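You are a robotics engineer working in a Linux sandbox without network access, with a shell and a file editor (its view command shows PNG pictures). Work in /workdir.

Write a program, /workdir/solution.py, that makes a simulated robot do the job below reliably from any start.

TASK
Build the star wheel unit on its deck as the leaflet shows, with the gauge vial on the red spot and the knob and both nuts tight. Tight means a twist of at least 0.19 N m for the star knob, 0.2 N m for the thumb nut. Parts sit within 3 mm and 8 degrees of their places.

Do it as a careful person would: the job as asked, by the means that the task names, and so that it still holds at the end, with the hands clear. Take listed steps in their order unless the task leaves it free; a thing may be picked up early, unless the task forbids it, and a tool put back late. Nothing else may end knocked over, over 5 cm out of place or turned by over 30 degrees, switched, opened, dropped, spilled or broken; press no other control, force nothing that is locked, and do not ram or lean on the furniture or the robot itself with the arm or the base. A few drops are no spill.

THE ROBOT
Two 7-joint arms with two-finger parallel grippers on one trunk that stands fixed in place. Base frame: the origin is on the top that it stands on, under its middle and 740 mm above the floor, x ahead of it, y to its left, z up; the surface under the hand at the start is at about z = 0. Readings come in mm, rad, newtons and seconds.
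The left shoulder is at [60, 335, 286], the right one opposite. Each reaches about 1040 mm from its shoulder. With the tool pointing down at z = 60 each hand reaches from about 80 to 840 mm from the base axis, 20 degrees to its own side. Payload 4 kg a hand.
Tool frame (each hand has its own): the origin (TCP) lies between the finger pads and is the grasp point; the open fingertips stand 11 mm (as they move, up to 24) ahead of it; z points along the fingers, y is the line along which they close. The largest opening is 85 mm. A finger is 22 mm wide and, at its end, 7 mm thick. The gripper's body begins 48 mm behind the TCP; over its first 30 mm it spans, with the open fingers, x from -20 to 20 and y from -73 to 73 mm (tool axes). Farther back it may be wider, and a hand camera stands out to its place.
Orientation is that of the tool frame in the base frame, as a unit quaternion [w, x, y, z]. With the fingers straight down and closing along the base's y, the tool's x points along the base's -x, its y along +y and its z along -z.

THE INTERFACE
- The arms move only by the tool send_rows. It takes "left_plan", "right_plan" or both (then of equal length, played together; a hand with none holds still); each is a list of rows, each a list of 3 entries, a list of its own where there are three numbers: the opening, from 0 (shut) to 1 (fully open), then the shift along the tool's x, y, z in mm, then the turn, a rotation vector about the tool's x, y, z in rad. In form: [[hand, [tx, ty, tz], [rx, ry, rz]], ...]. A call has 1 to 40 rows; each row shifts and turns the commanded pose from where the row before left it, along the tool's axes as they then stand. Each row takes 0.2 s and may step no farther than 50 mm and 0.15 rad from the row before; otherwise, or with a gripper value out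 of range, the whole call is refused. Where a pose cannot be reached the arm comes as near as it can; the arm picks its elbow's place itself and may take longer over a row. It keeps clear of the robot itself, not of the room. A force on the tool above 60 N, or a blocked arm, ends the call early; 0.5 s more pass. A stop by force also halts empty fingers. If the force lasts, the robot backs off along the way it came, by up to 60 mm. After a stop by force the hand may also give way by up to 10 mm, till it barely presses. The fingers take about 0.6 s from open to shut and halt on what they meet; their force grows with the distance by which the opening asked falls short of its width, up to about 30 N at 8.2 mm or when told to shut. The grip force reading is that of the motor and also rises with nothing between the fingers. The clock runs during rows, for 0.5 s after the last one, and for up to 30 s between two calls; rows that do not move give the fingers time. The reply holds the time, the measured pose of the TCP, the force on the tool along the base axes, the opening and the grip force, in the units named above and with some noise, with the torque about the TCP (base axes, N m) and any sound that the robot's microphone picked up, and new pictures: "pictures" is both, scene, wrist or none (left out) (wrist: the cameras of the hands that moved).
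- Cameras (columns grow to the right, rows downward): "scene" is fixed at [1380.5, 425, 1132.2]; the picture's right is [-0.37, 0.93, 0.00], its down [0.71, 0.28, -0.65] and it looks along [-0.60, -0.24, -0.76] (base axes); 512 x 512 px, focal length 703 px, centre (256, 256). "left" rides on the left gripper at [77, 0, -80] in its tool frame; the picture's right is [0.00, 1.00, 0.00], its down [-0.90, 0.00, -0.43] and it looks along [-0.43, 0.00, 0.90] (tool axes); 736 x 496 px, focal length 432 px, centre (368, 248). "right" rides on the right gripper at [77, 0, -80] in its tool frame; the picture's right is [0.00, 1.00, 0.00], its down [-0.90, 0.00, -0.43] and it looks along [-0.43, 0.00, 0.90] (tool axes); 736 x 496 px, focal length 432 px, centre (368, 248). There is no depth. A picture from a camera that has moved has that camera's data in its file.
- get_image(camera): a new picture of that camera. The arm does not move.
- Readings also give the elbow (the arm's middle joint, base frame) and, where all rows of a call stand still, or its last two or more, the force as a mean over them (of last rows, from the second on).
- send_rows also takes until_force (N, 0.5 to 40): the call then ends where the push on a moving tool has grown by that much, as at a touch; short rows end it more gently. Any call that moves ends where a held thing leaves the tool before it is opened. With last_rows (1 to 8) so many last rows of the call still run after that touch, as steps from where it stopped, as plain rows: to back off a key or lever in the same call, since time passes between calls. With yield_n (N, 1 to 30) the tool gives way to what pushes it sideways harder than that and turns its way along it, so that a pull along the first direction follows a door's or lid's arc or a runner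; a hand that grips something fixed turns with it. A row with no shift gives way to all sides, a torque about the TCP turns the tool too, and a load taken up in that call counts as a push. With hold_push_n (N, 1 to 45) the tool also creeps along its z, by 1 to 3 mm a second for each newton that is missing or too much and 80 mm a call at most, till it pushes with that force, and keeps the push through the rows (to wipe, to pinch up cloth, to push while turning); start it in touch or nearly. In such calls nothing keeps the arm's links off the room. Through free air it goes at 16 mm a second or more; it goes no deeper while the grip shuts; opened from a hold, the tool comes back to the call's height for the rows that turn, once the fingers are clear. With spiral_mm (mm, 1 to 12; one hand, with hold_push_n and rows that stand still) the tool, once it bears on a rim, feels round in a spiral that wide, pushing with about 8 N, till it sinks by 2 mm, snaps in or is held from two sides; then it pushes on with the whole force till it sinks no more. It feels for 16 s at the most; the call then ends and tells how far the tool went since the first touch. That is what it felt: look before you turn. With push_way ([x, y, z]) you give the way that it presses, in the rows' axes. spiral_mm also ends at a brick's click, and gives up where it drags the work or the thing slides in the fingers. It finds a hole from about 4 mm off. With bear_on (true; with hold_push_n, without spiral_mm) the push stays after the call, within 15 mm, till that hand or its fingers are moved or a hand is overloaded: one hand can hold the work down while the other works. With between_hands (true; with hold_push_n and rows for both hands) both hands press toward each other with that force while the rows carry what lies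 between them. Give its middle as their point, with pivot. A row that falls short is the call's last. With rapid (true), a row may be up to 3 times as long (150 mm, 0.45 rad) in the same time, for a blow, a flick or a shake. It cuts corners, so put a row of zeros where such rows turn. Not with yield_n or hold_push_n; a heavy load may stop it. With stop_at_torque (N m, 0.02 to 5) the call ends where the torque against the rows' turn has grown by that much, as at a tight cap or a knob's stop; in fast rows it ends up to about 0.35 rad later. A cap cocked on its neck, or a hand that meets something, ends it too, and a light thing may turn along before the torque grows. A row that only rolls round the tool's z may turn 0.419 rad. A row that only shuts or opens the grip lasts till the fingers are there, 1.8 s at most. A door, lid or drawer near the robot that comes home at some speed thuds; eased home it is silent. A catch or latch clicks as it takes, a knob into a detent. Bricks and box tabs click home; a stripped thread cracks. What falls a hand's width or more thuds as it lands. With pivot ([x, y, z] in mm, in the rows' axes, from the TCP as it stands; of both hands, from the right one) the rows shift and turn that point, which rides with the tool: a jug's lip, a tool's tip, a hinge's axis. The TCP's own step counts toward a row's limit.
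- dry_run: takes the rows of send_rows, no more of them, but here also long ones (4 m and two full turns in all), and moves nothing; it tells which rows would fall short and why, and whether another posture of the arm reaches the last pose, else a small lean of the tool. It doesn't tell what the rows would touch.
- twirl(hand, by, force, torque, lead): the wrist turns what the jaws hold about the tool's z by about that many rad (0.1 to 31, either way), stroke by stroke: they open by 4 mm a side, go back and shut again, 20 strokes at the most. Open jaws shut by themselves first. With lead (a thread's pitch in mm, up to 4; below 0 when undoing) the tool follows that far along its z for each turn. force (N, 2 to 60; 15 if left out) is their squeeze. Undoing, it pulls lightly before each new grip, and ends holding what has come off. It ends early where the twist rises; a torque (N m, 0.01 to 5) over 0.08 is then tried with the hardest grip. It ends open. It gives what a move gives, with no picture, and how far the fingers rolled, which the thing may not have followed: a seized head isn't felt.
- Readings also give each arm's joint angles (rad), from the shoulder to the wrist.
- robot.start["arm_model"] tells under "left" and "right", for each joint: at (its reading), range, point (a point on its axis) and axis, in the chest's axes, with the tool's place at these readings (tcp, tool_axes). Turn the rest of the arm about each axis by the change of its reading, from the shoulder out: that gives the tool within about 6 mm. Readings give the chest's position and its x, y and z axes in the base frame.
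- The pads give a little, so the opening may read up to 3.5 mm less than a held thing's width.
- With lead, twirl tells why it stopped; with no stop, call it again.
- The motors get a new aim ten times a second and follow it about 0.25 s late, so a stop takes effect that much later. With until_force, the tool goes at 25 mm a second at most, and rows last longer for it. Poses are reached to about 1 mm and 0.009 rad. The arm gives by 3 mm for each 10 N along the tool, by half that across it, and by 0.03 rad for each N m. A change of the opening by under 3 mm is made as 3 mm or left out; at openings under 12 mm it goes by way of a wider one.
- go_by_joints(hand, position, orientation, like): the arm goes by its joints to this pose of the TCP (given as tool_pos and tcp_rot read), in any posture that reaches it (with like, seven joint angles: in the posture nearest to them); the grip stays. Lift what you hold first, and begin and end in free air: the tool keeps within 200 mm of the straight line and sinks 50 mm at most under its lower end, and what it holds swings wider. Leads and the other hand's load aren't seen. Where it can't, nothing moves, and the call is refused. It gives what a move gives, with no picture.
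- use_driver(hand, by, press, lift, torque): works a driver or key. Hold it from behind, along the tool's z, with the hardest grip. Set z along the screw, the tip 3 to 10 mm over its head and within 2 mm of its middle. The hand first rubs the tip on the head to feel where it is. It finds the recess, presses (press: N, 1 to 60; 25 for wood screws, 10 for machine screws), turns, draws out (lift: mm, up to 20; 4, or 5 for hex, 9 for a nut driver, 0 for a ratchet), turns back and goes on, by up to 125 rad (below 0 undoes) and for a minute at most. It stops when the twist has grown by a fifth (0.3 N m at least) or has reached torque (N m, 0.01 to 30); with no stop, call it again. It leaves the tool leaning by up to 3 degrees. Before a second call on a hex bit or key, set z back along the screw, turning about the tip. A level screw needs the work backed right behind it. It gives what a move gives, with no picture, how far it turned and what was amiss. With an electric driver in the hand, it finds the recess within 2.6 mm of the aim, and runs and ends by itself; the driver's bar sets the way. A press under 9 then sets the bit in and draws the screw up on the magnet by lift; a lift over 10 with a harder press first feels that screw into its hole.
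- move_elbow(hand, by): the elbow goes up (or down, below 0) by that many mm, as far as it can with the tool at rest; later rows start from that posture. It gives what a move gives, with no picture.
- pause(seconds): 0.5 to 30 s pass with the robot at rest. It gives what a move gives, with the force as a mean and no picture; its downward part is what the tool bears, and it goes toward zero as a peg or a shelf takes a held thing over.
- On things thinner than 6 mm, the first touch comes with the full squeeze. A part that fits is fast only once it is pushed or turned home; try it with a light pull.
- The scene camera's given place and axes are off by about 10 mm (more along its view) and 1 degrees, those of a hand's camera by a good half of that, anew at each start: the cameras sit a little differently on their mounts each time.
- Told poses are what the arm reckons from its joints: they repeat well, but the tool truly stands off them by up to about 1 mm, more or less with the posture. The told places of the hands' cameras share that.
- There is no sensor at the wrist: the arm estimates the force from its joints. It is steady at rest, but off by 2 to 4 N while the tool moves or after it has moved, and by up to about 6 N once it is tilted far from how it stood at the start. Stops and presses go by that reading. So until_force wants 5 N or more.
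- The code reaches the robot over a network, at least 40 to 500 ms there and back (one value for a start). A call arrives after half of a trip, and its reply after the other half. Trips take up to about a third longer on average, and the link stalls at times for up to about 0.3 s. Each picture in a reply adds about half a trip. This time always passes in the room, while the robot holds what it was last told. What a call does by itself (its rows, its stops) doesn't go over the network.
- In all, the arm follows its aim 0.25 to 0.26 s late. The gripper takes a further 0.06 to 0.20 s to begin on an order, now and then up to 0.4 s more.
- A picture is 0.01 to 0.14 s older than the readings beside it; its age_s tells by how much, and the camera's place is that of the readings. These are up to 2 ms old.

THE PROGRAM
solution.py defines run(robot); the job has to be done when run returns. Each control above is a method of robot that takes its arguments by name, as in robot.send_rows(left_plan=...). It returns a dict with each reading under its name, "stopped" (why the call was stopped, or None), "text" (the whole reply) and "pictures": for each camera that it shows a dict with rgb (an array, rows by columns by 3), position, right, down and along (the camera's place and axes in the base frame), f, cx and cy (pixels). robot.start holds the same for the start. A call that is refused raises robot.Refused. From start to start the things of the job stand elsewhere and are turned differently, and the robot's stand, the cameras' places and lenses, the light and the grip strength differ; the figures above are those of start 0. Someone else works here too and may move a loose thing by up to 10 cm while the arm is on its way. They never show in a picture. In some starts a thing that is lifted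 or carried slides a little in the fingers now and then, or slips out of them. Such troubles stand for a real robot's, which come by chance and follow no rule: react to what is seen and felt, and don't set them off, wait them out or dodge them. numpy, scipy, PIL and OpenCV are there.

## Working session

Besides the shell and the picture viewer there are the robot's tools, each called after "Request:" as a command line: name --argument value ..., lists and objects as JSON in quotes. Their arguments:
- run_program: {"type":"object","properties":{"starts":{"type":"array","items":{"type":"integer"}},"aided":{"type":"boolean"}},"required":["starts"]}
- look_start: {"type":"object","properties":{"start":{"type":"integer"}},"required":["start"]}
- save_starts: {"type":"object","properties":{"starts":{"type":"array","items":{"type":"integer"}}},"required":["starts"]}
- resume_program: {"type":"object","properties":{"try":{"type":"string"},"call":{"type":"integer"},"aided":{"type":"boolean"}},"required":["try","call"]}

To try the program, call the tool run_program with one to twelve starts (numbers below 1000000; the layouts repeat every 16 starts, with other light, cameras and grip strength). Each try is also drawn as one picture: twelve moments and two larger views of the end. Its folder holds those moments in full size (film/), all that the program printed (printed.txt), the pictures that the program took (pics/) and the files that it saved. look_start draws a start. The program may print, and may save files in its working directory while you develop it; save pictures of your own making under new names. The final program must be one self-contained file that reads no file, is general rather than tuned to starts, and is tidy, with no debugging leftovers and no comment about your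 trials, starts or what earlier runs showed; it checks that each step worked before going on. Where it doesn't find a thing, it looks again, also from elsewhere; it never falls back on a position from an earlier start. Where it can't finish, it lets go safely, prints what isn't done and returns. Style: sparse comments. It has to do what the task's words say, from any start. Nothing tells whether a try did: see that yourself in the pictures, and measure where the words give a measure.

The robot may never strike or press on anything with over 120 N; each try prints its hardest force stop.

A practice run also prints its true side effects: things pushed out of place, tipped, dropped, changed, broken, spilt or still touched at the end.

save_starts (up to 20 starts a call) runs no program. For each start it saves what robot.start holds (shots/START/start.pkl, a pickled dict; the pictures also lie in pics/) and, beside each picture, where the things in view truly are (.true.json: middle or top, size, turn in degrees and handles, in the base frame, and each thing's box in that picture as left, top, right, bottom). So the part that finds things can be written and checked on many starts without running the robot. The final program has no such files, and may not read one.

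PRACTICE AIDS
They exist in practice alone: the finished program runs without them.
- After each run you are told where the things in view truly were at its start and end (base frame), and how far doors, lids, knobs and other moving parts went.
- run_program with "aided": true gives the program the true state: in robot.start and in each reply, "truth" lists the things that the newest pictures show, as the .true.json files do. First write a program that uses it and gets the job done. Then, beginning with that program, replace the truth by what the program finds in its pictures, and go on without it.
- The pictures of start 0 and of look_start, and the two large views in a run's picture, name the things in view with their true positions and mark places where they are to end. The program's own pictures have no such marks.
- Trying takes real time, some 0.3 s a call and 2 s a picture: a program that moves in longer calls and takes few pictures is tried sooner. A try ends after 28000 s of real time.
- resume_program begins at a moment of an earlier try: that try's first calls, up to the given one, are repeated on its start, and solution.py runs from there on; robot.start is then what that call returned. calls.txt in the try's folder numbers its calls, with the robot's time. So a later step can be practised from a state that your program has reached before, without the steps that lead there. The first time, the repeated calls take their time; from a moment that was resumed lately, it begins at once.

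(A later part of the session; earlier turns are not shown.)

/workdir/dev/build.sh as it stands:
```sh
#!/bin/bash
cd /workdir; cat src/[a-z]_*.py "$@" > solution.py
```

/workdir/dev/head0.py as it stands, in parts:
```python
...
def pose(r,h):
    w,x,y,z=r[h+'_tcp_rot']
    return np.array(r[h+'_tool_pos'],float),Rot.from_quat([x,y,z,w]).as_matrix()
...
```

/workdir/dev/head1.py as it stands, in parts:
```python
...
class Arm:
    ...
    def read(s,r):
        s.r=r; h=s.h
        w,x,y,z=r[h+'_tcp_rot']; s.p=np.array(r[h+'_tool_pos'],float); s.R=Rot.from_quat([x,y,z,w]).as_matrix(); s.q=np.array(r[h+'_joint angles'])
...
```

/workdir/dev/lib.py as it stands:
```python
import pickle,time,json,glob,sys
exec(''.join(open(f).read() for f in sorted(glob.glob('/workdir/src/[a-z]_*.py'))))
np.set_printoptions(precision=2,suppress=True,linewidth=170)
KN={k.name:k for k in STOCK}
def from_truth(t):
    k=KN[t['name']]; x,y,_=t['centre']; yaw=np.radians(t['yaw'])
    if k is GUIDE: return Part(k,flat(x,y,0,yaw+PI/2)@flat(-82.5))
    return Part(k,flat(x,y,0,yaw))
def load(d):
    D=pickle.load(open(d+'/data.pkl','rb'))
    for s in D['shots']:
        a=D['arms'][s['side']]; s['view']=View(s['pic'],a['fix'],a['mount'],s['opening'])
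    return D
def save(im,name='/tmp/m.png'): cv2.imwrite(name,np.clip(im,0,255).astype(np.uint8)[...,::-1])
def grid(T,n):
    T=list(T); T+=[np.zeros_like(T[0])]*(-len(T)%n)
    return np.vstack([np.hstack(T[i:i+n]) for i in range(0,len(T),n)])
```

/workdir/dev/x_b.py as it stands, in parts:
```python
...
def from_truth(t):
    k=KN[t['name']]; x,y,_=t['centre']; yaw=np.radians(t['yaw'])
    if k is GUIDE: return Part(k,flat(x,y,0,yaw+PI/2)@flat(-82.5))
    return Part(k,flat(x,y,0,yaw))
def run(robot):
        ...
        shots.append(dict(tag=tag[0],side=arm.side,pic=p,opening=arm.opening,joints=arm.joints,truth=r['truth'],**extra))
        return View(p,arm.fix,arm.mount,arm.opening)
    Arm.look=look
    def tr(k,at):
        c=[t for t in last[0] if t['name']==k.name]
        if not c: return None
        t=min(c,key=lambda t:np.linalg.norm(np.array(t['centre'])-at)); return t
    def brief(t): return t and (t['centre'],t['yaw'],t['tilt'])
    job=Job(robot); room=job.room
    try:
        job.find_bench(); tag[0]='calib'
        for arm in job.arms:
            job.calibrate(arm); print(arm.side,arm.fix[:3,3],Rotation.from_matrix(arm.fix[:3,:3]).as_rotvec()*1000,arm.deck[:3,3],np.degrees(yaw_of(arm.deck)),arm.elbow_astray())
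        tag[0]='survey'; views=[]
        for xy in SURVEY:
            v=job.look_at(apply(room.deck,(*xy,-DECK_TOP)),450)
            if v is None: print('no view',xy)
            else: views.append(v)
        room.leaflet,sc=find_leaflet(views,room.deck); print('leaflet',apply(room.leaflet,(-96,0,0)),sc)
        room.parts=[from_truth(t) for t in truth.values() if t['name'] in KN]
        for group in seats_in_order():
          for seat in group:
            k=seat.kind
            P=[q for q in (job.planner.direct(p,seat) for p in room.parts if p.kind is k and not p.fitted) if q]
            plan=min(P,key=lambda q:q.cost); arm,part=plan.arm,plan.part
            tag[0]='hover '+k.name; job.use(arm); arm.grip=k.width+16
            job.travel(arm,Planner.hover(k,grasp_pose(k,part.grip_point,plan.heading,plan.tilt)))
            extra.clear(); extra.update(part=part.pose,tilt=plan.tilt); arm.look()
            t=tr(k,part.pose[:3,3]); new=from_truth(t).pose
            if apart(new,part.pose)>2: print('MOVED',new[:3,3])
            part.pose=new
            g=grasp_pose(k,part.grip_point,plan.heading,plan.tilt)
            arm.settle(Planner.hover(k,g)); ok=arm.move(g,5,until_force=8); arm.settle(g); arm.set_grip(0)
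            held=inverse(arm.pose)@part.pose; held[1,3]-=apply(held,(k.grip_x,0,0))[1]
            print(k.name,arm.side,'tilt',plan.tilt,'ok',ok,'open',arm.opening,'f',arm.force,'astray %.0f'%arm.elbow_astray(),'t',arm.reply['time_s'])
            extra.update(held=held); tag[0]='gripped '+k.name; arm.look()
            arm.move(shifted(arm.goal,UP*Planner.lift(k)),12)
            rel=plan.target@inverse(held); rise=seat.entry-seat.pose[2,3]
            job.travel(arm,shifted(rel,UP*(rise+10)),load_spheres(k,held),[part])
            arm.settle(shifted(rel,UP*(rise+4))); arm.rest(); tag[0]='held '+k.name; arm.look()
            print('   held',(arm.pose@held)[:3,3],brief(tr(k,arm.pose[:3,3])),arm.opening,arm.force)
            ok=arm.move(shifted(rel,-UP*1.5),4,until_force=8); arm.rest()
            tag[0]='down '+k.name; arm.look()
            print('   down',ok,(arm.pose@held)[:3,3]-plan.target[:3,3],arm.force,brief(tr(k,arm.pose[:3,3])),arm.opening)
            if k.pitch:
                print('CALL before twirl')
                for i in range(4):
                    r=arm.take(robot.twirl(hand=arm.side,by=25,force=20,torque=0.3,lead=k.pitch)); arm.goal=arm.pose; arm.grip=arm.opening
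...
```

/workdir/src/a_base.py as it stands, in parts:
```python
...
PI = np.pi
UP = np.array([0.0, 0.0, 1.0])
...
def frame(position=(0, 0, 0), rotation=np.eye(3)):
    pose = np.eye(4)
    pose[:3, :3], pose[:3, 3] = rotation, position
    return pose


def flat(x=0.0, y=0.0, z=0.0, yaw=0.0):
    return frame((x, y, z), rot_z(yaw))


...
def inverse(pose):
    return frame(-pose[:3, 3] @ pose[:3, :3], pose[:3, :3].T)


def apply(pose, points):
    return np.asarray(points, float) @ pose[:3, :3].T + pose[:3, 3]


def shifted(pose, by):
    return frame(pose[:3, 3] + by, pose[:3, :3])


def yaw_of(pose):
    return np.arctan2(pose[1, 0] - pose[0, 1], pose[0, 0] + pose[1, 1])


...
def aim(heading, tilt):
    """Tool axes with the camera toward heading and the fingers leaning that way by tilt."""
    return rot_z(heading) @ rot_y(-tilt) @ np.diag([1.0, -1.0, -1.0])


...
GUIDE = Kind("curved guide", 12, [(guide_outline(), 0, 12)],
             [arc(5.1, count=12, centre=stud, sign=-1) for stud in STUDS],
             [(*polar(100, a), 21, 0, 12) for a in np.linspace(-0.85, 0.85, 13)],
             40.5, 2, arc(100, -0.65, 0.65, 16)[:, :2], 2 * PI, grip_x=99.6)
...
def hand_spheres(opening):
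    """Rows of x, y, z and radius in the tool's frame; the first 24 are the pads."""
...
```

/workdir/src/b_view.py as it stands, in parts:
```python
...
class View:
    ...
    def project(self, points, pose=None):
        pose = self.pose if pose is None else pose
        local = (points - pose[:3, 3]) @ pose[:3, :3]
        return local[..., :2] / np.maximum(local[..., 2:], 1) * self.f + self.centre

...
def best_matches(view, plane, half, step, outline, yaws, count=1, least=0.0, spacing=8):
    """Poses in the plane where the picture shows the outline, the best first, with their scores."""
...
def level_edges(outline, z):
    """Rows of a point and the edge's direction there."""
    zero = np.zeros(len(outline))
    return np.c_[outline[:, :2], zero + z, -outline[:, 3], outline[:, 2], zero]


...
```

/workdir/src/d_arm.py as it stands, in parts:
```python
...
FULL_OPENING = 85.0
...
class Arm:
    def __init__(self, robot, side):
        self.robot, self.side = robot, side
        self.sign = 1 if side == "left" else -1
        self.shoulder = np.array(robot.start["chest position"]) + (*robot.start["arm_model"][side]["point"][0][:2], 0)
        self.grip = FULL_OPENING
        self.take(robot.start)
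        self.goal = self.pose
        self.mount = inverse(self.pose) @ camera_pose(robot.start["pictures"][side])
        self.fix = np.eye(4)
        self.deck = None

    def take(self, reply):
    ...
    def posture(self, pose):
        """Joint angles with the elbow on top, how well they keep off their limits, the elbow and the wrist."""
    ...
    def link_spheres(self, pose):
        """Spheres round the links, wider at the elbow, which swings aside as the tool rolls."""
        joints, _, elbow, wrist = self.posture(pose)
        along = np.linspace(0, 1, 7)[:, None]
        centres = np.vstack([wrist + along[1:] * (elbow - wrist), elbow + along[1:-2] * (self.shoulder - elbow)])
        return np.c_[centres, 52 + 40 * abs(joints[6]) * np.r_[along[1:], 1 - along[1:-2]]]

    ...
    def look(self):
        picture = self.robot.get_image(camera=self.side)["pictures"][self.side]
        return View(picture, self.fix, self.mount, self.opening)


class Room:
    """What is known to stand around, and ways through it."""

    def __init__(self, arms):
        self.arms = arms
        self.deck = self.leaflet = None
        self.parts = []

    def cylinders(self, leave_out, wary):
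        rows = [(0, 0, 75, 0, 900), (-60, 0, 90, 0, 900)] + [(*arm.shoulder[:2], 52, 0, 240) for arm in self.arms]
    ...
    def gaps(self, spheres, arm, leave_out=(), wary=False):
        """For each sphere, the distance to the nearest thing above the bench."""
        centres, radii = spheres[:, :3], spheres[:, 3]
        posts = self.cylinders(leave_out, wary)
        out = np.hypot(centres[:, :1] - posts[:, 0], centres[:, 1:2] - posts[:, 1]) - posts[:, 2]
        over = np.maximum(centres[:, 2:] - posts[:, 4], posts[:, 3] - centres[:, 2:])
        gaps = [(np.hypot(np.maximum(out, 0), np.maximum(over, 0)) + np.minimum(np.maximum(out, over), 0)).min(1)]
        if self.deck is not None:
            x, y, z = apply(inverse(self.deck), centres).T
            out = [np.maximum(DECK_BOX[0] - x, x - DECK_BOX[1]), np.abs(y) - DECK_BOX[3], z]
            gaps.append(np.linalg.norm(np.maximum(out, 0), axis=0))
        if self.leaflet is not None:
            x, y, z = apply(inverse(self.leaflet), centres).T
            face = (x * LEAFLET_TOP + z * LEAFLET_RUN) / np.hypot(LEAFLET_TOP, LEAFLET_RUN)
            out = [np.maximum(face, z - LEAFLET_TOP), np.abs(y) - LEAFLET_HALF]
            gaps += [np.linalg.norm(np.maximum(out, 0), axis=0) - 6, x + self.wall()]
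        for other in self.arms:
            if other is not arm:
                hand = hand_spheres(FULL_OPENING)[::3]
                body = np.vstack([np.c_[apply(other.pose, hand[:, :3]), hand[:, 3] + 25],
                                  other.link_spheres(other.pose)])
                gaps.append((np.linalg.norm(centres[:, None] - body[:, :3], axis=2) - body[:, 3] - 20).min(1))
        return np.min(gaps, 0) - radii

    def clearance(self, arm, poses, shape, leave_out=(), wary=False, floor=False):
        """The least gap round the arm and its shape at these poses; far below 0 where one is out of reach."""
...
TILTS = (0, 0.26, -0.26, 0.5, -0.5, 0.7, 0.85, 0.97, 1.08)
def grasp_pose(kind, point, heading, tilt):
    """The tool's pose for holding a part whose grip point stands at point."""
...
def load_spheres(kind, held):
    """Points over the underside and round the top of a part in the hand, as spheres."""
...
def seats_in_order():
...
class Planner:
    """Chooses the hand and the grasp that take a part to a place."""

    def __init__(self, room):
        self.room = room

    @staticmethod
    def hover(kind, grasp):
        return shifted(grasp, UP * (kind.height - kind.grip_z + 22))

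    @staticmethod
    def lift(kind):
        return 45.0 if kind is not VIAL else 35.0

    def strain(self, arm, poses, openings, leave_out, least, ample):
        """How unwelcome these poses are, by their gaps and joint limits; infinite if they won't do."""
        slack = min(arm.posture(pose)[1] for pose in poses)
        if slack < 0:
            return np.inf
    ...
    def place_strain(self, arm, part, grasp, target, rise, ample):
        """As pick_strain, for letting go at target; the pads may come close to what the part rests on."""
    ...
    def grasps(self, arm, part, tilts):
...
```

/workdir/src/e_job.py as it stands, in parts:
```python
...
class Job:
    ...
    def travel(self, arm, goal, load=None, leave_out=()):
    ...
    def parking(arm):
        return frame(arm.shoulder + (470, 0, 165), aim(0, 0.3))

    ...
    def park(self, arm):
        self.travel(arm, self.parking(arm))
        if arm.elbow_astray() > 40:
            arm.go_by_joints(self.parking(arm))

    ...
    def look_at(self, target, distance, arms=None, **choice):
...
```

Request:
run_program --starts '[0]' --aided true

```text
start 0: the program crashed; ended at 353 s after 200 calls; force stops 0; side effects: none; picture: runs/010_start0/film.png
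truly, at the start (base frame, mm): bronze collar middle [422.0, 167.0, 5.0], turned 73.0 degrees; white star wheel middle [902.0, 132.0, 11.0], turned -136.0 degrees; black spacer middle [487.0, -104.0, 7.0], turned -53.0 degrees; blue star wheel middle [816.0, -66.0, 11.0], turned 97.0 degrees; curved guide middle [248.0, -192.0, 6.0], turned 30.0 degrees; red gauge vial middle [927.0, -84.0, 39.0], turned 123.0 degrees; clamp disc middle [185.0, 112.0, 5.0], turned 0.0 degrees; steel sleeve middle [617.0, -121.0, 11.0], turned 154.0 degrees; steel sleeve middle [299.0, 40.0, 11.0], turned 170.0 degrees; star knob middle [185.0, 9.0, 14.0], turned 163.0 degrees; thumb nut middle [487.0, 146.0, 13.0], turned 126.0 degrees; thumb nut middle [343.0, 91.0, 13.0], turned -3.0 degrees; leaflet middle [614.0, -256.0, 133.0], turned 179.0 degrees
truly, at the end (base frame, mm): bronze collar middle [600.0, -1.0, 17.0], turned 50.0 degrees; white star wheel middle [600.0, 0.0, 33.0], turned -179.0 degrees; black spacer middle [599.0, 0.0, 51.0], turned -97.0 degrees; blue star wheel middle [600.0, 0.0, 69.0], turned 90.0 degrees; curved guide middle [248.0, -192.0, 6.0], turned 30.0 degrees; red gauge vial middle [927.0, -84.0, 39.0], turned 123.0 degrees; clamp disc middle [185.0, 112.0, 5.0], turned 0.0 degrees; steel sleeve middle [673.0, 74.0, 23.0], turned 119.0 degrees; steel sleeve middle [316.0, 32.0, 11.0], turned 169.0 degrees; star knob middle [185.0, 9.0, 14.0], turned 163.0 degrees; thumb nut middle [487.0, 146.0, 13.0], turned 126.0 degrees; thumb nut middle [343.0, 91.0, 13.0], turned -3.0 degrees; leaflet middle [614.0, -256.0, 133.0], turned 179.0 degrees
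0.55 -0.11] [ 5.98 -9.99 -3.42] [600.63  -0.67  12.19] 89.95840621357152 96.08893194939817
leaflet [ 616.04 -260.65    0.19] 0.5384615
bronze collar right tilt 0.5 ok True open 41.6 f [ 0.42 -2.33  0.5 ] astray 154 t 138.1
   held [601.38  -0.34 103.9 ] ([600.0, 0.0, 109.0], 50.0, 0) 41.6 [ 0.72 -2.73 -0.06]
   down True [ 0.51 -0.12 -0.39] [-1.51  2.1   4.41] ([600.0, -1.0, 17.0], 50.0, 0) 41.6
   after [600.63  -0.67  12.19] ([600.0, -1.0, 17.0], 50.0, 0)
white star wheel right tilt 0.97 ok True open 43.6 f [-0.31 -1.73  2.13] astray 51 t 181.5
   held [601.03  -1.44 103.67] ([601.0, -2.0, 115.0], -180.0, 0) 43.6 [0.49 1.71 1.75]
   down True [-0.7   1.15 -0.11] [-0.83  4.24  3.37] ([600.0, 0.0, 33.0], -179.0, 0) 43.6
   after [600.63  -0.67  22.19] ([600.0, 0.0, 33.0], -179.0, 0)
black spacer right tilt 0 ok True open 37.6 f [0.75 0.24 1.59] astray 83 t 221.8
   held [600.42  -0.93 104.4 ] ([599.0, -1.0, 111.0], -97.0, 0) 37.6 [ 0.37 -0.13  0.57]
   down True [-0.12  0.22 -0.29] [ 3.44 -0.41  1.91] ([599.0, 0.0, 51.0], -97.0, 0) 37.6
   after [600.63  -0.67  44.19] ([599.0, 0.0, 51.0], -97.0, 0)
blue star wheel right tilt 0.5 ok True open 44.0 f [ 1.08 -1.33  0.23] astray 9 t 261.2
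   held [601.28  -0.83 104.  ] ([601.0, -1.0, 115.0], 90.0, 0) 44.0 [ 1.53 -0.21 -0.81]
   down True [-0.64  0.6  -0.19] [-1.26  2.35  3.95] ([600.0, 0.0, 69.0], 90.0, 0) 44.0
   after [600.63  -0.67  58.19] ([600.0, 0.0, 69.0], 90.0, 0)
steel sleeve right tilt 0 ok True open 19.6 f [1.71 0.2  0.99] astray 66 t 298.4
   held [528.22  74.46  62.4 ] ([617.0, -121.0, 11.0], 154.0, 0) 0.0 [ 0.6  -0.44  1.42]
   down False [-0.32  0.67 39.31] [ 0.41 -0.78  1.48] ([617.0, -121.0, 11.0], 154.0, 0) 0.0
   after [528.44  74.19  12.19] ([617.0, -121.0, 11.0], 154.0, 0)
steel sleeve right tilt 0.26 ok True open 20.0 f [ 0.72 -1.67 -0.02] astray 94 t 330.8
   held [672.98  73.59  62.2 ] ([672.0, 74.0, 74.0], 119.0, 0) 20.0 [ 1.12 -0.02 -0.62]
   down True [ 0.76  0.   -0.09] [ 1.11 -0.72  1.34] ([673.0, 75.0, 23.0], 119.0, 0) 20.0
   after [672.93  74.09  12.19] ([673.0, 74.0, 23.0], 119.0, 0)
Traceback (most recent call last):
  File "solution.py", line 974, in run
    plan=min(P,key=lambda q:q.cost); arm,part=plan.arm,plan.part
ValueError: min() iterable argument is empty
```

View /workdir/runs/010_start0/film.png

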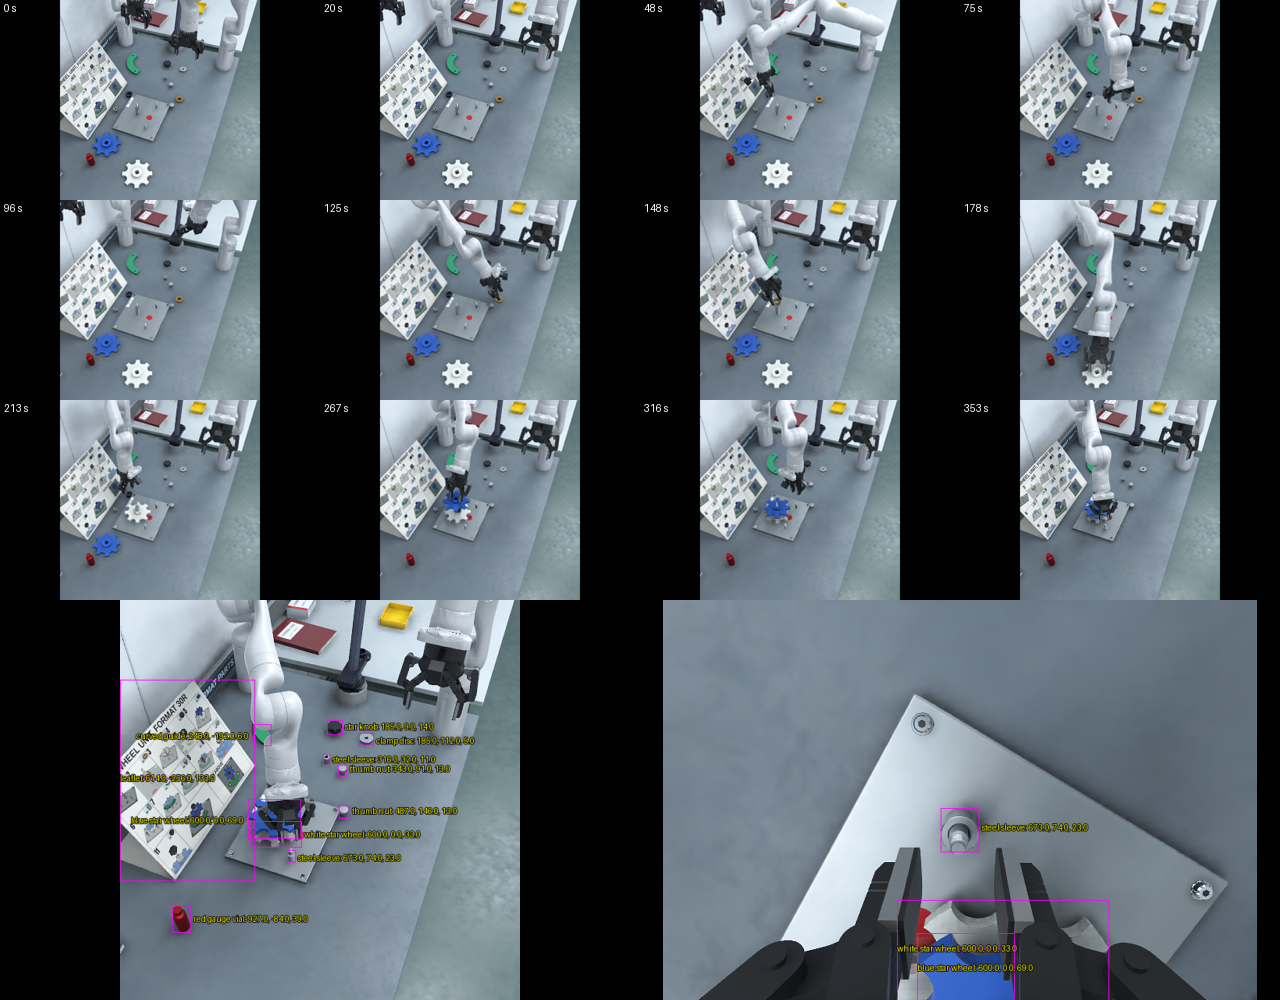

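```bash
cd /workdir; head -3 runs/010_start0/printed.txt; cat > dev/t3.py <<'E'
exec(open('/workdir/dev/lib.py').read())
D=load('/workdir/runs/010_start0')
S=[s for s in D['shots'] if s['tag'].split()[0] in('hover','gripped','held','down','after')]
print([s['tag'] for s in S])
save(grid([cv2.resize(np.asarray(s['pic']['rgb']),None,fx=.5,fy=.5,interpolation=cv2.INTER_AREA) for s in S[:25]],5))
E
python3 dev/t3.py
```

```text
left [ 2.05 -0.05  8.01] [ 3.36  4.34 -4.54] [599.7   -1.17  11.81] 90.04298061325156 32.79740132093925
right [ 1.98  0.55 -0.11] [ 5.98 -9.99 -3.42] [600.63  -0.67  12.19] 89.95840621357152 96.08893194939817
leaflet [ 616.04 -260.65    0.19] 0.5384615
['hover bronze collar', 'gripped bronze collar', 'held bronze collar', 'down bronze collar', 'after bronze collar', 'hover white star wheel', 'gripped white star wheel', 'held white star wheel', 'down white star wheel', 'after white star wheel', 'hover black spacer', 'gripped black spacer', 'held black spacer', 'down black spacer', 'after black spacer', 'hover blue star wheel', 'gripped blue star wheel', 'held blue star wheel', 'down blue star wheel', 'after blue star wheel', 'hover steel sleeve', 'gripped steel sleeve', 'held steel sleeve', 'down steel sleeve', 'after steel sleeve', 'hover steel sleeve', 'gripped steel sleeve', 'held steel sleeve', 'down steel sleeve', 'after steel sleeve']
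```

View /tmp/m.png

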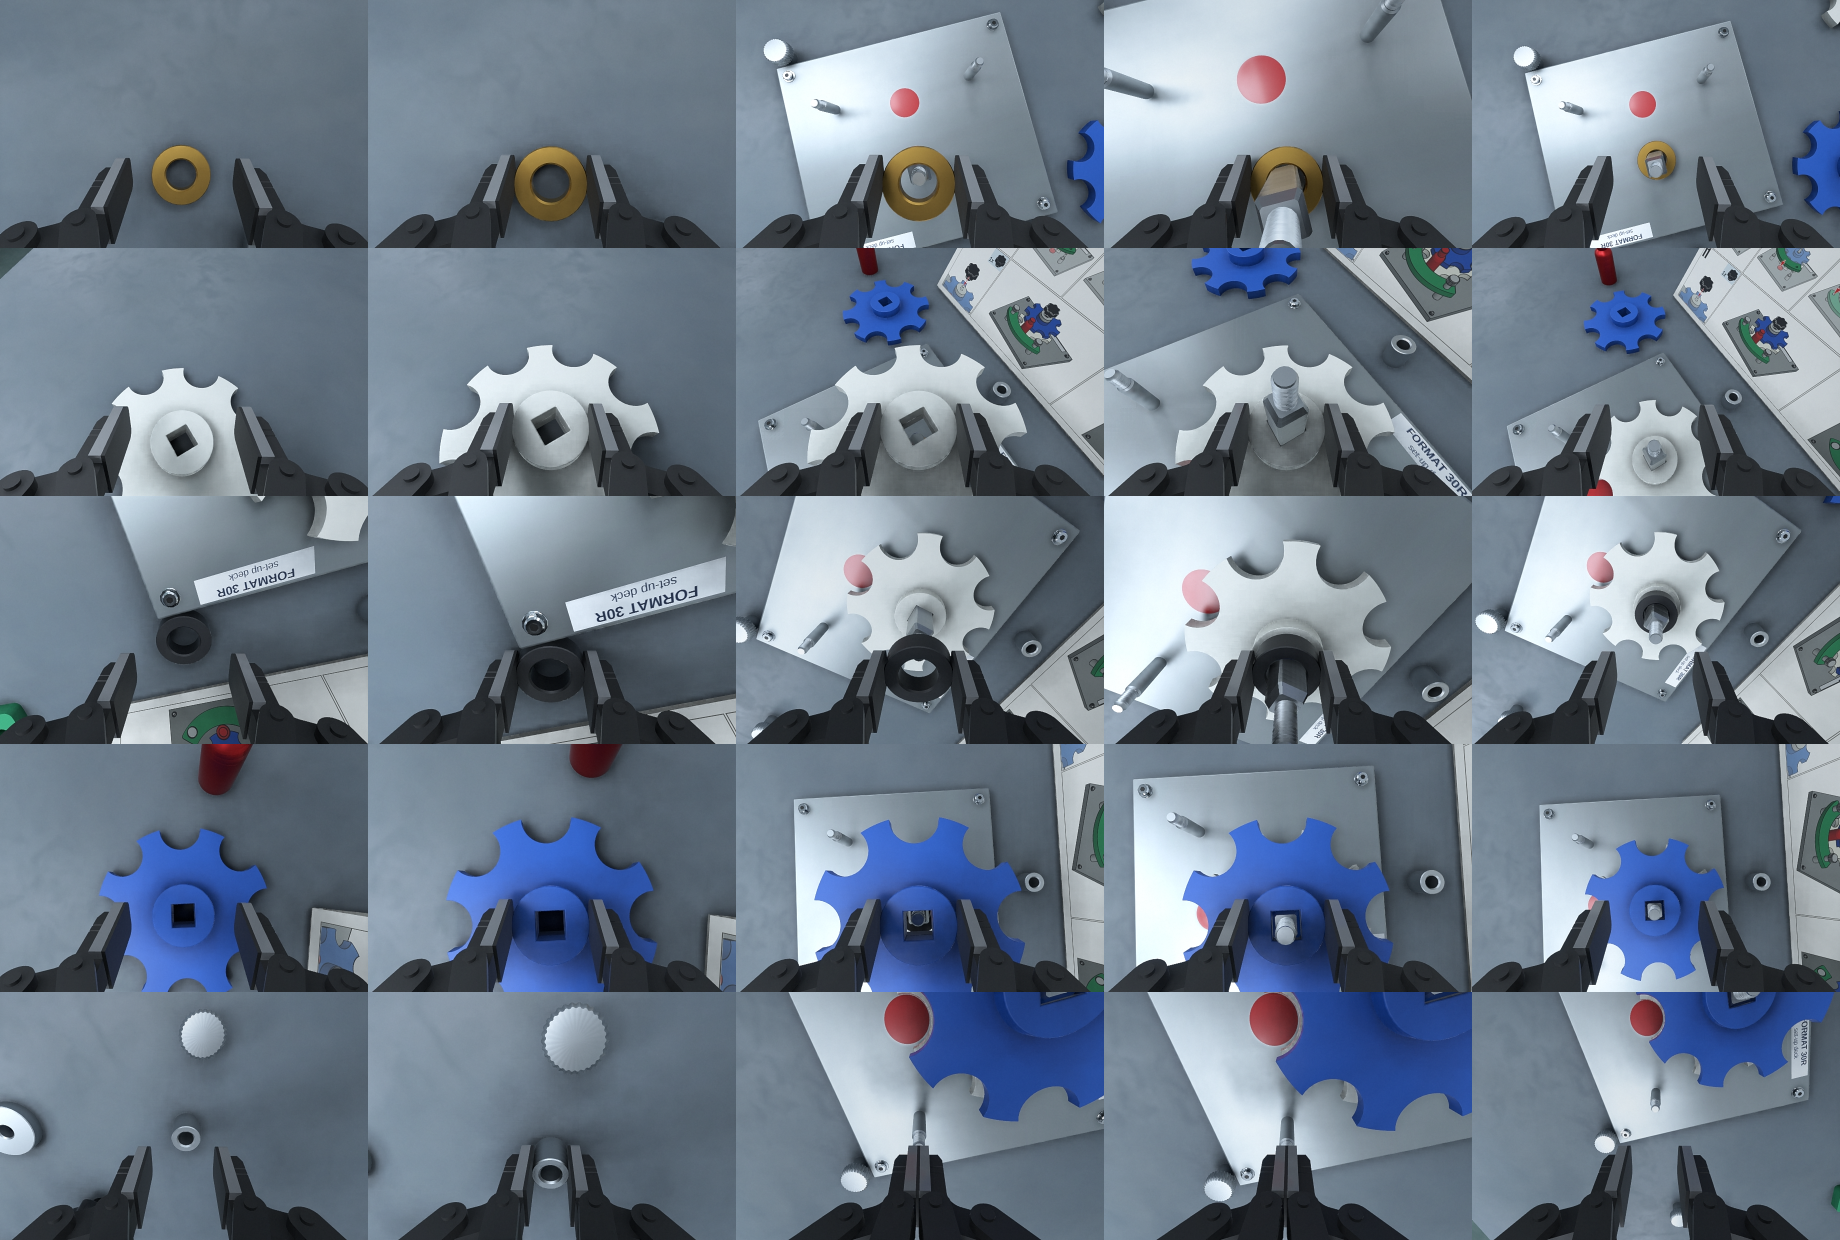

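```bash
cd /workdir; cat > dev/t3.py <<'E'
exec(open('/workdir/dev/lib.py').read())
D=load('/workdir/runs/010_start0')
class Rb: start=D['start']
arms=[Arm(Rb,'left'),Arm(Rb,'right')]; room=Room(arms)
room.deck=D['arms']['left']['deck']; room.leaflet=D['leaflet']
for a in arms: a.pose=Job.parking(a); a.deck=room.deck
t=[t for t in D['truth'] if t['name']==GUIDE.name][0]; print(t)
x,y,_=t['centre']; yaw=np.radians(t['yaw'])
for s in D['shots']:
    if s['tag']=='survey':
        v=s['view']; r=best_matches(v,flat(x,y,12),130,2,GUIDE.layers[0][0],np.arange(0,2*PI,.03))
        if r and r[0][1]>.5:
            p=r[0][0]; print(r[0][1],p[:3,3],np.degrees(yaw_of(p)),apply(inverse(p),(x,y,12)))
room.parts=[from_truth(t) for t in D['truth'] if t['name'] in KN]
pl=Planner(room); g=[p for p in room.parts if p.kind is GUIDE][0]
seats=seats_in_order()
for grp in seats[:4]:
    p=[p for p in room.parts if p.kind is grp[0].kind][0]; p.pose=room.deck@grp[0].pose; p.fitted=True
for a in arms:
    G=pl.grasps(a,g,TILTS[:3]); print(a.side,G)
    for st,h,tl in G:
        gp=grasp_pose(GUIDE,g.grip_point,h,tl); tg=room.deck@seats[5][0].pose
        rel=tg@inverse(g.pose)@gp
        print(pl.place_strain(a,g,gp,tg,24,5),a.posture(rel)[:2],room.clearance(a,[shifted(rel,UP*3)],hand_spheres(47.5),[g]))
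E
python3 dev/t3.py
```

```text
{'name': 'curved guide', 'centre': [248.0, -192.0, 6.0], 'size': [199.0, 75.0, 12.0], 'yaw': 30.0, 'tilt': 0, 'foot_top_z': [0.0, 12.0]}
0.5178039073944092 [ 208. -120.   12.] -55.75941406402368 [82.03 -7.44  0.  ]
0.9594681262969971 [ 208. -120.   12.] -59.19715755631782 [82.33 -2.51  0.  ]
left [(np.float64(0.8161029761695147), np.float64(3.665191429188092), 0.26), (np.float64(1.0844854765630305), np.float64(0.5235987755982987), -0.26)]
inf (array([ 0.36,  1.09,  0.  ,  0.88, -0.09,  1.42,  2.81]), np.float64(-0.2085720341188022)) -1000.0
0.01112572125355165 (array([ 0.36,  1.09,  0.  ,  0.88, -0.09,  1.42, -0.33]), np.float64(0.5320847968165434)) 7.0290027877139
right [(np.float64(1.2163980356933397), np.float64(0.5235987755982987), -0.26)]
inf (array([ 0.6 ,  1.47,  0.  ,  0.  , -0.15,  1.88, -0.63]), np.float64(-0.3370788095585419)) -1000.0
```

```bash
cd /workdir; python3 - <<'E'
p='src/d_arm.py'; s=open(p).read()
s=s.replace('''        self.grip = FULL_OPENING
        self.take(robot.start)''','''        self.parking = frame(self.shoulder + (470, 0, 165), aim(0, 0.3))
        self.grip = FULL_OPENING
        self.take(robot.start)''')
s=s.replace("apply(other.pose, hand[:, :3])","apply(other.parking, hand[:, :3])").replace("other.link_spheres(other.pose)","other.link_spheres(other.parking)")
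s=s.replace('"""What is known to stand around, and ways through it."""','"""What is known to stand around, and ways through it for one arm while the other is parked."""')
open(p,'w').write(s)
p='src/e_job.py'; s=open(p).read()
s=s.replace('''    @staticmethod
    def parking(arm):
        return frame(arm.shoulder + (470, 0, 165), aim(0, 0.3))

''','').replace("self.parking(arm)","arm.parking")
open(p,'w').write(s)
p='dev/x_b.py'; s=open(p).read()
s=s.replace('''          for seat in group:
            k=seat.kind
''','''          todo=list(group)
          while todo:
            seat=todo[0]; k=seat.kind
''')
s=s.replace('''            job.travel(arm,shifted(rel,UP*(rise+10)),load_spheres(k,held),[part])
''','''            try: job.travel(arm,shifted(rel,UP*(rise+10)),load_spheres(k,held),[part])
            except Trouble as e: print('   TROUBLE',e,arm.reply['stopped'])
            if arm.opening<k.width-6:
                print('   LOST',arm.opening,arm.pose[:3,3]); arm.grip=85; tag[0]='lost'; extra.clear(); arm.look(); job.look_at(part.pose[:3,3],350)
                t=tr(k,part.pose[:3,3]); print('   ',brief(t)); part.pose=from_truth(t).pose; continue
            todo.pop(0)
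''')
open(p,'w').write(s)
E
dev/build.sh dev/x_b.py
```

```text
(no output)
```

Request:
run_program --starts '[0,8]' --aided true

```text
start 0: the program crashed; ended at 517 s after 272 calls; force stops 0; side effects: none; picture: runs/011_start0/film.png
truly, at the start (base frame, mm): bronze collar middle [422.0, 167.0, 5.0], turned 73.0 degrees; white star wheel middle [902.0, 132.0, 11.0], turned -136.0 degrees; black spacer middle [487.0, -104.0, 7.0], turned -53.0 degrees; blue star wheel middle [816.0, -66.0, 11.0], turned 97.0 degrees; curved guide middle [248.0, -192.0, 6.0], turned 30.0 degrees; red gauge vial middle [927.0, -84.0, 39.0], turned 123.0 degrees; clamp disc middle [185.0, 112.0, 5.0], turned 0.0 degrees; steel sleeve middle [617.0, -121.0, 11.0], turned 154.0 degrees; steel sleeve middle [299.0, 40.0, 11.0], turned 170.0 degrees; star knob middle [185.0, 9.0, 14.0], turned 163.0 degrees; thumb nut middle [487.0, 146.0, 13.0], turned 126.0 degrees; thumb nut middle [343.0, 91.0, 13.0], turned -3.0 degrees; leaflet middle [614.0, -256.0, 133.0], turned 179.0 degrees
truly, at the end (base frame, mm): white star wheel middle [600.0, 0.0, 33.0], turned -89.0 degrees; blue star wheel middle [600.0, 0.0, 69.0], turned 90.0 degrees; curved guide middle [135.0, -138.0, 6.0], turned 43.0 degrees; red gauge vial middle [927.0, -84.0, 39.0], turned 123.0 degrees; clamp disc middle [185.0, 112.0, 5.0], turned 0.0 degrees; steel sleeve middle [672.0, 74.0, 23.0], turned -122.0 degrees; steel sleeve middle [528.0, 74.0, 23.0], turned -170.0 degrees; star knob middle [185.0, 9.0, 14.0], turned 163.0 degrees; thumb nut middle [487.0, 146.0, 13.0], turned 126.0 degrees; thumb nut middle [343.0, 91.0, 13.0], turned -3.0 degrees; leaflet middle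 [614.0, -256.0, 133.0], turned 179.0 degrees; coder log book middle [-260.0, -280.0, 8.0], turned 174.0 degrees
1.0], -96.0, 0)
blue star wheel right tilt 0.5 ok True open 44.0 f [1.56 0.37 1.82] astray 16 t 293.8
   held [600.48  -1.15 103.99] ([600.0, -1.0, 115.0], 90.0, 0) 44.0 [-0.1   0.35  0.23]
   down True [-0.26  0.67  0.39] [-3.05 -0.34  4.12] ([600.0, 0.0, 69.0], 90.0, 0) 44.0
   after [600.64  -0.76  57.7 ] ([600.0, 0.0, 69.0], 90.0, 0)
steel sleeve left tilt 0 ok True open 20.0 f [0.38 0.66 0.38] astray 25 t 339.4
   held [527.34  73.58  62.4 ] ([528.0, 73.0, 73.0], -170.0, 0) 20.0 [ 0.1  -0.18  0.05]
   down True [0.07 1.17 0.17] [-2.76  2.42  4.82] ([528.0, 74.0, 23.0], -170.0, 0) 20.0
   after [527.19  73.47  11.83] ([528.0, 74.0, 23.0], -170.0, 0)
steel sleeve left tilt 0.26 ok True open 20.0 f [-0.22  0.77  1.66] astray 18 t 378.6
   held [671.49  73.77  61.9 ] ([672.0, 74.0, 73.0], -122.0, 0) 20.0 [ 0.45 -0.01  1.15]
   down True [0.05 0.46 0.47] [2.56 1.88 2.37] ([672.0, 74.0, 23.0], -122.0, 0) 20.0
   after [671.68  73.58  11.83] ([672.0, 74.0, 23.0], -122.0, 0)
curved guide left tilt -0.26 ok False open 23.6 f [-1.25  1.84 11.46] astray 74 t 421.5
   LOST 0.0 [600.7  98.5  91.9]
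    ([241.0, -171.0, 6.0], 32.0, 0)
curved guide left tilt -0.26 ok False open 23.6 f [-0.68 -0.02  8.31] astray 47 t 463.5
   LOST 0.0 [600.2 100.   93.5]
    ([234.0, -148.0, 6.0], 39.0, 0)
MOVED [ 196.79 -223.01    0.  ]
curved guide left tilt -0.26 ok False open 23.6 f [-0.85  3.07 12.52] astray 11 t 510.3
   TROUBLE no clear way for the left hand None
   LOST 0.0 [ 135.1 -141.8   66.1]
Traceback (most recent call last):
  File "solution.py", line 989, in run
    print('   LOST',arm.opening,arm.pose[:3,3]); arm.grip=85; tag[0]='lost'; extra.clear(); arm.look(); job.look_at(part.pose[:3,3],350)
                                                                                                        ~~~~~~~~~~~^^^^^^^^^^^^^^^^^^^^^
  File "solution.py", line 880, in look_at
    self.use(arm)
    ~~~~~~~~^^^^^
  File "solution.py", line 865, in use
    self.park(self.active)
    ~~~~~~~~~^^^^^^^^^^^^^
  File "solution.py", line 869, in park
    self.travel(arm, arm.parking)
    ~~~~~~~~~~~^^^^^^^^^^^^^^^^^^
  File "solution.py", line 853, in travel
    raise Trouble("no clear way for the %s hand" % arm.side)
<run_path>.Trouble: no clear way for the left hand

start 8: the program crashed; ended at 402 s after 245 calls; force stops 0; side effects: none; picture: runs/011_start8/film.png
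truly, at the start (base frame, mm): bronze collar middle [489.0, -21.0, 5.0], turned 163.0 degrees; white star wheel middle [215.0, 317.0, 11.0], turned 121.0 degrees; black spacer middle [370.0, -334.0, 7.0], turned -146.0 degrees; blue star wheel middle [412.0, 277.0, 11.0], turned 93.0 degrees; curved guide middle [236.0, -259.0, 6.0], turned 88.0 degrees; red gauge vial middle [404.0, 466.0, 39.0], turned 75.0 degrees; clamp disc middle [446.0, -138.0, 5.0], turned 4.0 degrees; steel sleeve middle [224.0, -120.0, 11.0], turned -179.0 degrees; steel sleeve middle [307.0, -139.0, 11.0], turned 16.0 degrees; star knob middle [450.0, -270.0, 14.0], turned -117.0 degrees; thumb nut middle [366.0, -188.0, 13.0], turned 116.0 degrees; thumb nut middle [572.0, -282.0, 13.0], turned -104.0 degrees; leaflet middle [639.0, 50.0, 133.0], turned -90.0 degrees
truly, at the end (base frame, mm): white star wheel middle [350.0, 50.0, 33.0], turned 90.0 degrees; blue star wheel middle [350.0, 50.0, 69.0], turned 90.0 degrees; curved guide middle [198.0, -247.0, 6.0], turned 85.0 degrees; red gauge vial middle [404.0, 466.0, 39.0], turned 75.0 degrees; clamp disc middle [446.0, -138.0, 5.0], turned 4.0 degrees; steel sleeve middle [275.0, 122.0, 23.0], turned -154.0 degrees; steel sleeve middle [275.0, -23.0, 23.0], turned -26.0 degrees; star knob middle [450.0, -270.0, 14.0], turned -117.0 degrees; thumb nut middle [366.0, -188.0, 13.0], turned 116.0 degrees; thumb nut middle [572.0, -282.0, 13.0], turned -104.0 degrees
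.31]
   down True [ 0.64 -0.46 -0.17] [0.58 1.21 2.18] ([350.0, 50.0, 17.0], -53.0, 0) 41.5
   after [349.99  50.34  12.37] ([350.0, 50.0, 17.0], -53.0, 0)
white star wheel right tilt 0 ok True open 44.1 f [-0.09 -0.71  0.74] astray 115 t 157.5
   held [349.45  50.38 104.5 ] ([350.0, 51.0, 116.0], 90.0, 0) 44.1 [-0.13  0.37 -2.16]
   down True [-0.25 -0.7  -0.47] [-2.39 -2.78  2.58] ([350.0, 50.0, 33.0], 90.0, 0) 44.1
   after [349.99  50.34  22.37] ([350.0, 50.0, 33.0], 90.0, 0)
black spacer right tilt 0 ok True open 37.7 f [-0.98  0.06  1.07] astray 85 t 193.9
   held [349.74  50.2  103.8 ] ([350.0, 51.0, 111.0], -85.0, 0) 37.7 [-0.58  0.79  0.56]
   down True [-0.45 -0.56 -0.27] [-1.81 -3.73  2.91] ([350.0, 51.0, 51.0], -85.0, 0) 37.7
   after [349.99  50.34  44.37] ([350.0, 51.0, 51.0], -85.0, 0)
blue star wheel left tilt 0 ok True open 44.1 f [-1.31  0.18  1.34] astray 12 t 238.3
   held [349.67  49.28 103.7 ] ([350.0, 49.0, 115.0], 90.0, 0) 44.1 [-0.72  0.22 -1.77]
   down True [0.17 0.35 0.2 ] [-1.86  1.11  4.11] ([350.0, 50.0, 69.0], 90.0, 0) 44.1
   after [349.58  49.06  57.8 ] ([350.0, 50.0, 69.0], 90.0, 0)
steel sleeve left tilt 0 ok True open 20.0 f [-1.2   0.07  0.05] astray 17 t 271.3
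   held [274.54 -22.57  61.  ] ([275.0, -23.0, 72.0], -26.0, 0) 20.0 [-1.18  0.85 -0.88]
   down False [-0.15  0.63  0.2 ] [-1.33  2.03  0.05] ([275.0, -23.0, 23.0], -26.0, 0) 20.0
   after [274.79 -23.2   11.8 ] ([275.0, -23.0, 23.0], -26.0, 0)
steel sleeve left tilt 0 ok True open 20.0 f [-2.31 -0.35 -0.96] astray 22 t 303.0
   held [275.14 121.12  62.3 ] ([275.0, 122.0, 73.0], -154.0, 0) 20.0 [-1.21  1.25 -0.53]
   down True [0.3  0.19 0.3 ] [-1.54  0.21  5.62] ([275.0, 122.0, 23.0], -154.0, 0) 20.0
   after [274.76 121.29  11.8 ] ([275.0, 122.0, 23.0], -154.0, 0)
curved guide left tilt 0 ok False open 23.2 f [-2.53  0.27 12.01] astray 33 t 342.3
   LOST 0.0 [249.8  50.1  93.5]
    ([216.0, -254.0, 6.0], 89.0, 0)
curved guide left tilt 0.26 ok False open 21.5 f [-9.06  1.57 23.09] astray 53 t 385.9
   LOST 0.0 [250.6  49.9  92.8]
    ([198.0, -247.0, 6.0], 85.0, 0)
Traceback (most recent call last):
  File "solution.py", line 972, in run
    plan=min(P,key=lambda q:q.cost); arm,part=plan.arm,plan.part
ValueError: min() iterable argument is empty
```

```bash
cd /workdir; cat > dev/t3.py <<'E'
exec(open('/workdir/dev/lib.py').read())
T=[]
for r in ('011_start0','011_start8'):
  D=load('/workdir/runs/'+r)
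  for s in [s for s in D['shots'] if s['tag'] in('hover curved guide','gripped curved guide')][:2]:
    v=s['view']; im=np.asarray(s['pic']['rgb']).copy()
    for p in v.project(apply(s['part'],level_edges(GUIDE.layers[0][0],12)[:,:3])): cv2.circle(im,(int(p[0]),int(p[1])),2,(255,0,0),-1)
    T.append(im)
    x,y,_=s['part'][:3,3]
    t=[t for t in s['truth'] if t['name']==GUIDE.name][0]; print(t['centre'],t['yaw'],t['size'],v.tool[:3,3],s['opening'])
save(grid(T,2))
E
python3 dev/t3.py
```

```text
[248.0, -192.0, 6.0] 30.0 [199.0, 75.0, 12.0] [ 239.92 -178.93   59.64] 56.8
[241.0, -170.0, 6.0] 31.0 [199.0, 75.0, 12.0] [ 239.71 -176.18   26.36] 23.6
[236.0, -259.0, 6.0] 88.0 [199.0, 75.0, 12.0] [ 217.93 -259.09   56.51] 56.8
[216.0, -258.0, 6.0] 89.0 [199.0, 75.0, 12.0] [ 217.5  -258.51   24.5 ] 23.2
```

View /tmp/m.png

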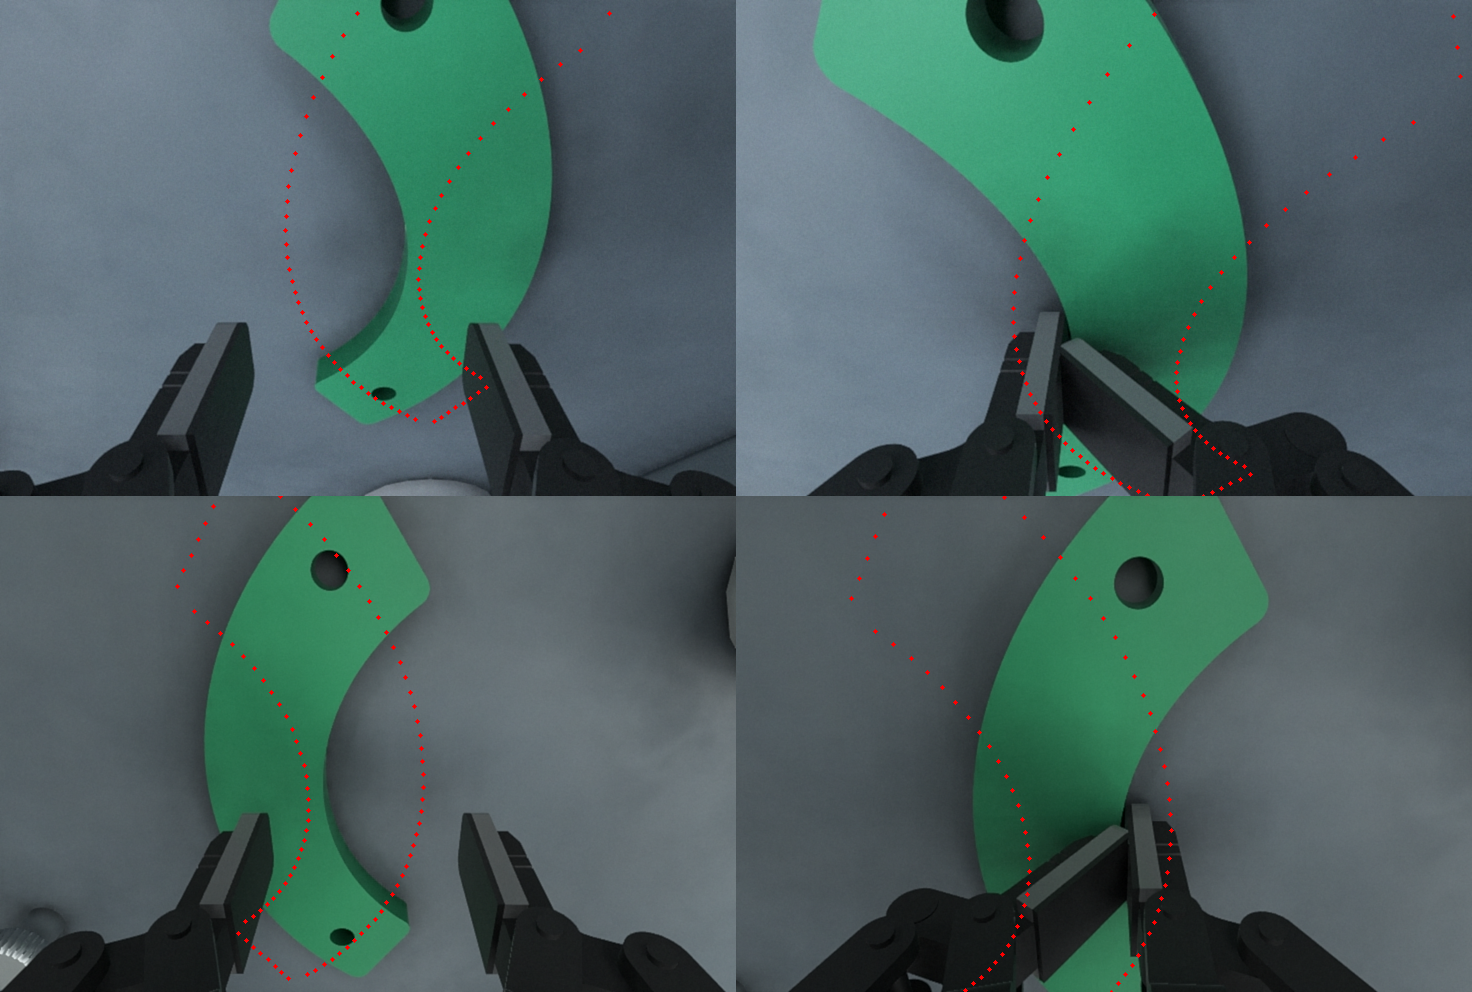

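```bash
cd /workdir; sed -i 's/yaw+PI\/2)@flat(-82.5)/yaw-PI\/2)@flat(-82.5)/' dev/lib.py dev/x_b.py dev/x_collect.py; awk '$2>300 && $2<345' runs/011_start8/calls.txt
python3 - <<'E'
s=open('/workdir/dev/x_b.py').read()
a=s.index("    job=Job(robot)"); b=s.index("        for group in seats_in_order():")
s=s[:a]+'''    D=pickle.load(open('/workdir/runs/011_start8/data.pkl','rb')); robot.start=D['start']
    job=Job(robot); room=job.room
    try:
        r=robot.pause(seconds=.5)
        for a in job.arms:
            a.take(r); a.goal=a.pose; a.grip=a.opening; a.fix=D['arms'][a.side]['fix']; a.deck=room.deck=D['arms'][a.side]['deck']
        room.leaflet=D['leaflet']; job.active=job.arms[0]
        room.parts=[from_truth(t) for t in D['truth'] if t['name'] in KN]
        for group in seats_in_order()[:5]:
            for seat in group:
                p=[p for p in room.parts if p.kind is seat.kind and not p.fitted][0]; p.pose=room.deck@seat.pose; p.fitted=True
'''+s[b:].replace("for group in seats_in_order():","for group in seats_in_order()[5:]:")
open('/workdir/dev/x_c.py','w').write(s)
E
dev/build.sh dev/x_c.py
```

```text
188 300.1 s send_rows
189 300.9 s send_rows
190 301.8 s send_rows
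191 303.0 s send_rows
192 303.2 s get_image
193 304.7 s send_rows
194 308.8 s send_rows
195 309.6 s send_rows
196 310.5 s send_rows
197 311.3 s send_rows
198 312.2 s send_rows
199 313.3 s pause
200 313.5 s get_image
201 316.8 s send_rows
202 317.9 s pause
203 318.1 s get_image
204 320.2 s send_rows
205 322.4 s send_rows
206 322.6 s get_image
207 327.3 s send_rows
208 327.4 s get_image
209 328.4 s send_rows
210 329.2 s send_rows
211 330.1 s send_rows
212 330.9 s send_rows
213 333.2 s send_rows
214 334.1 s send_rows
215 334.9 s send_rows
216 335.8 s send_rows
217 336.6 s send_rows
218 342.3 s send_rows
219 342.4 s get_image
220 344.0 s send_rows
```

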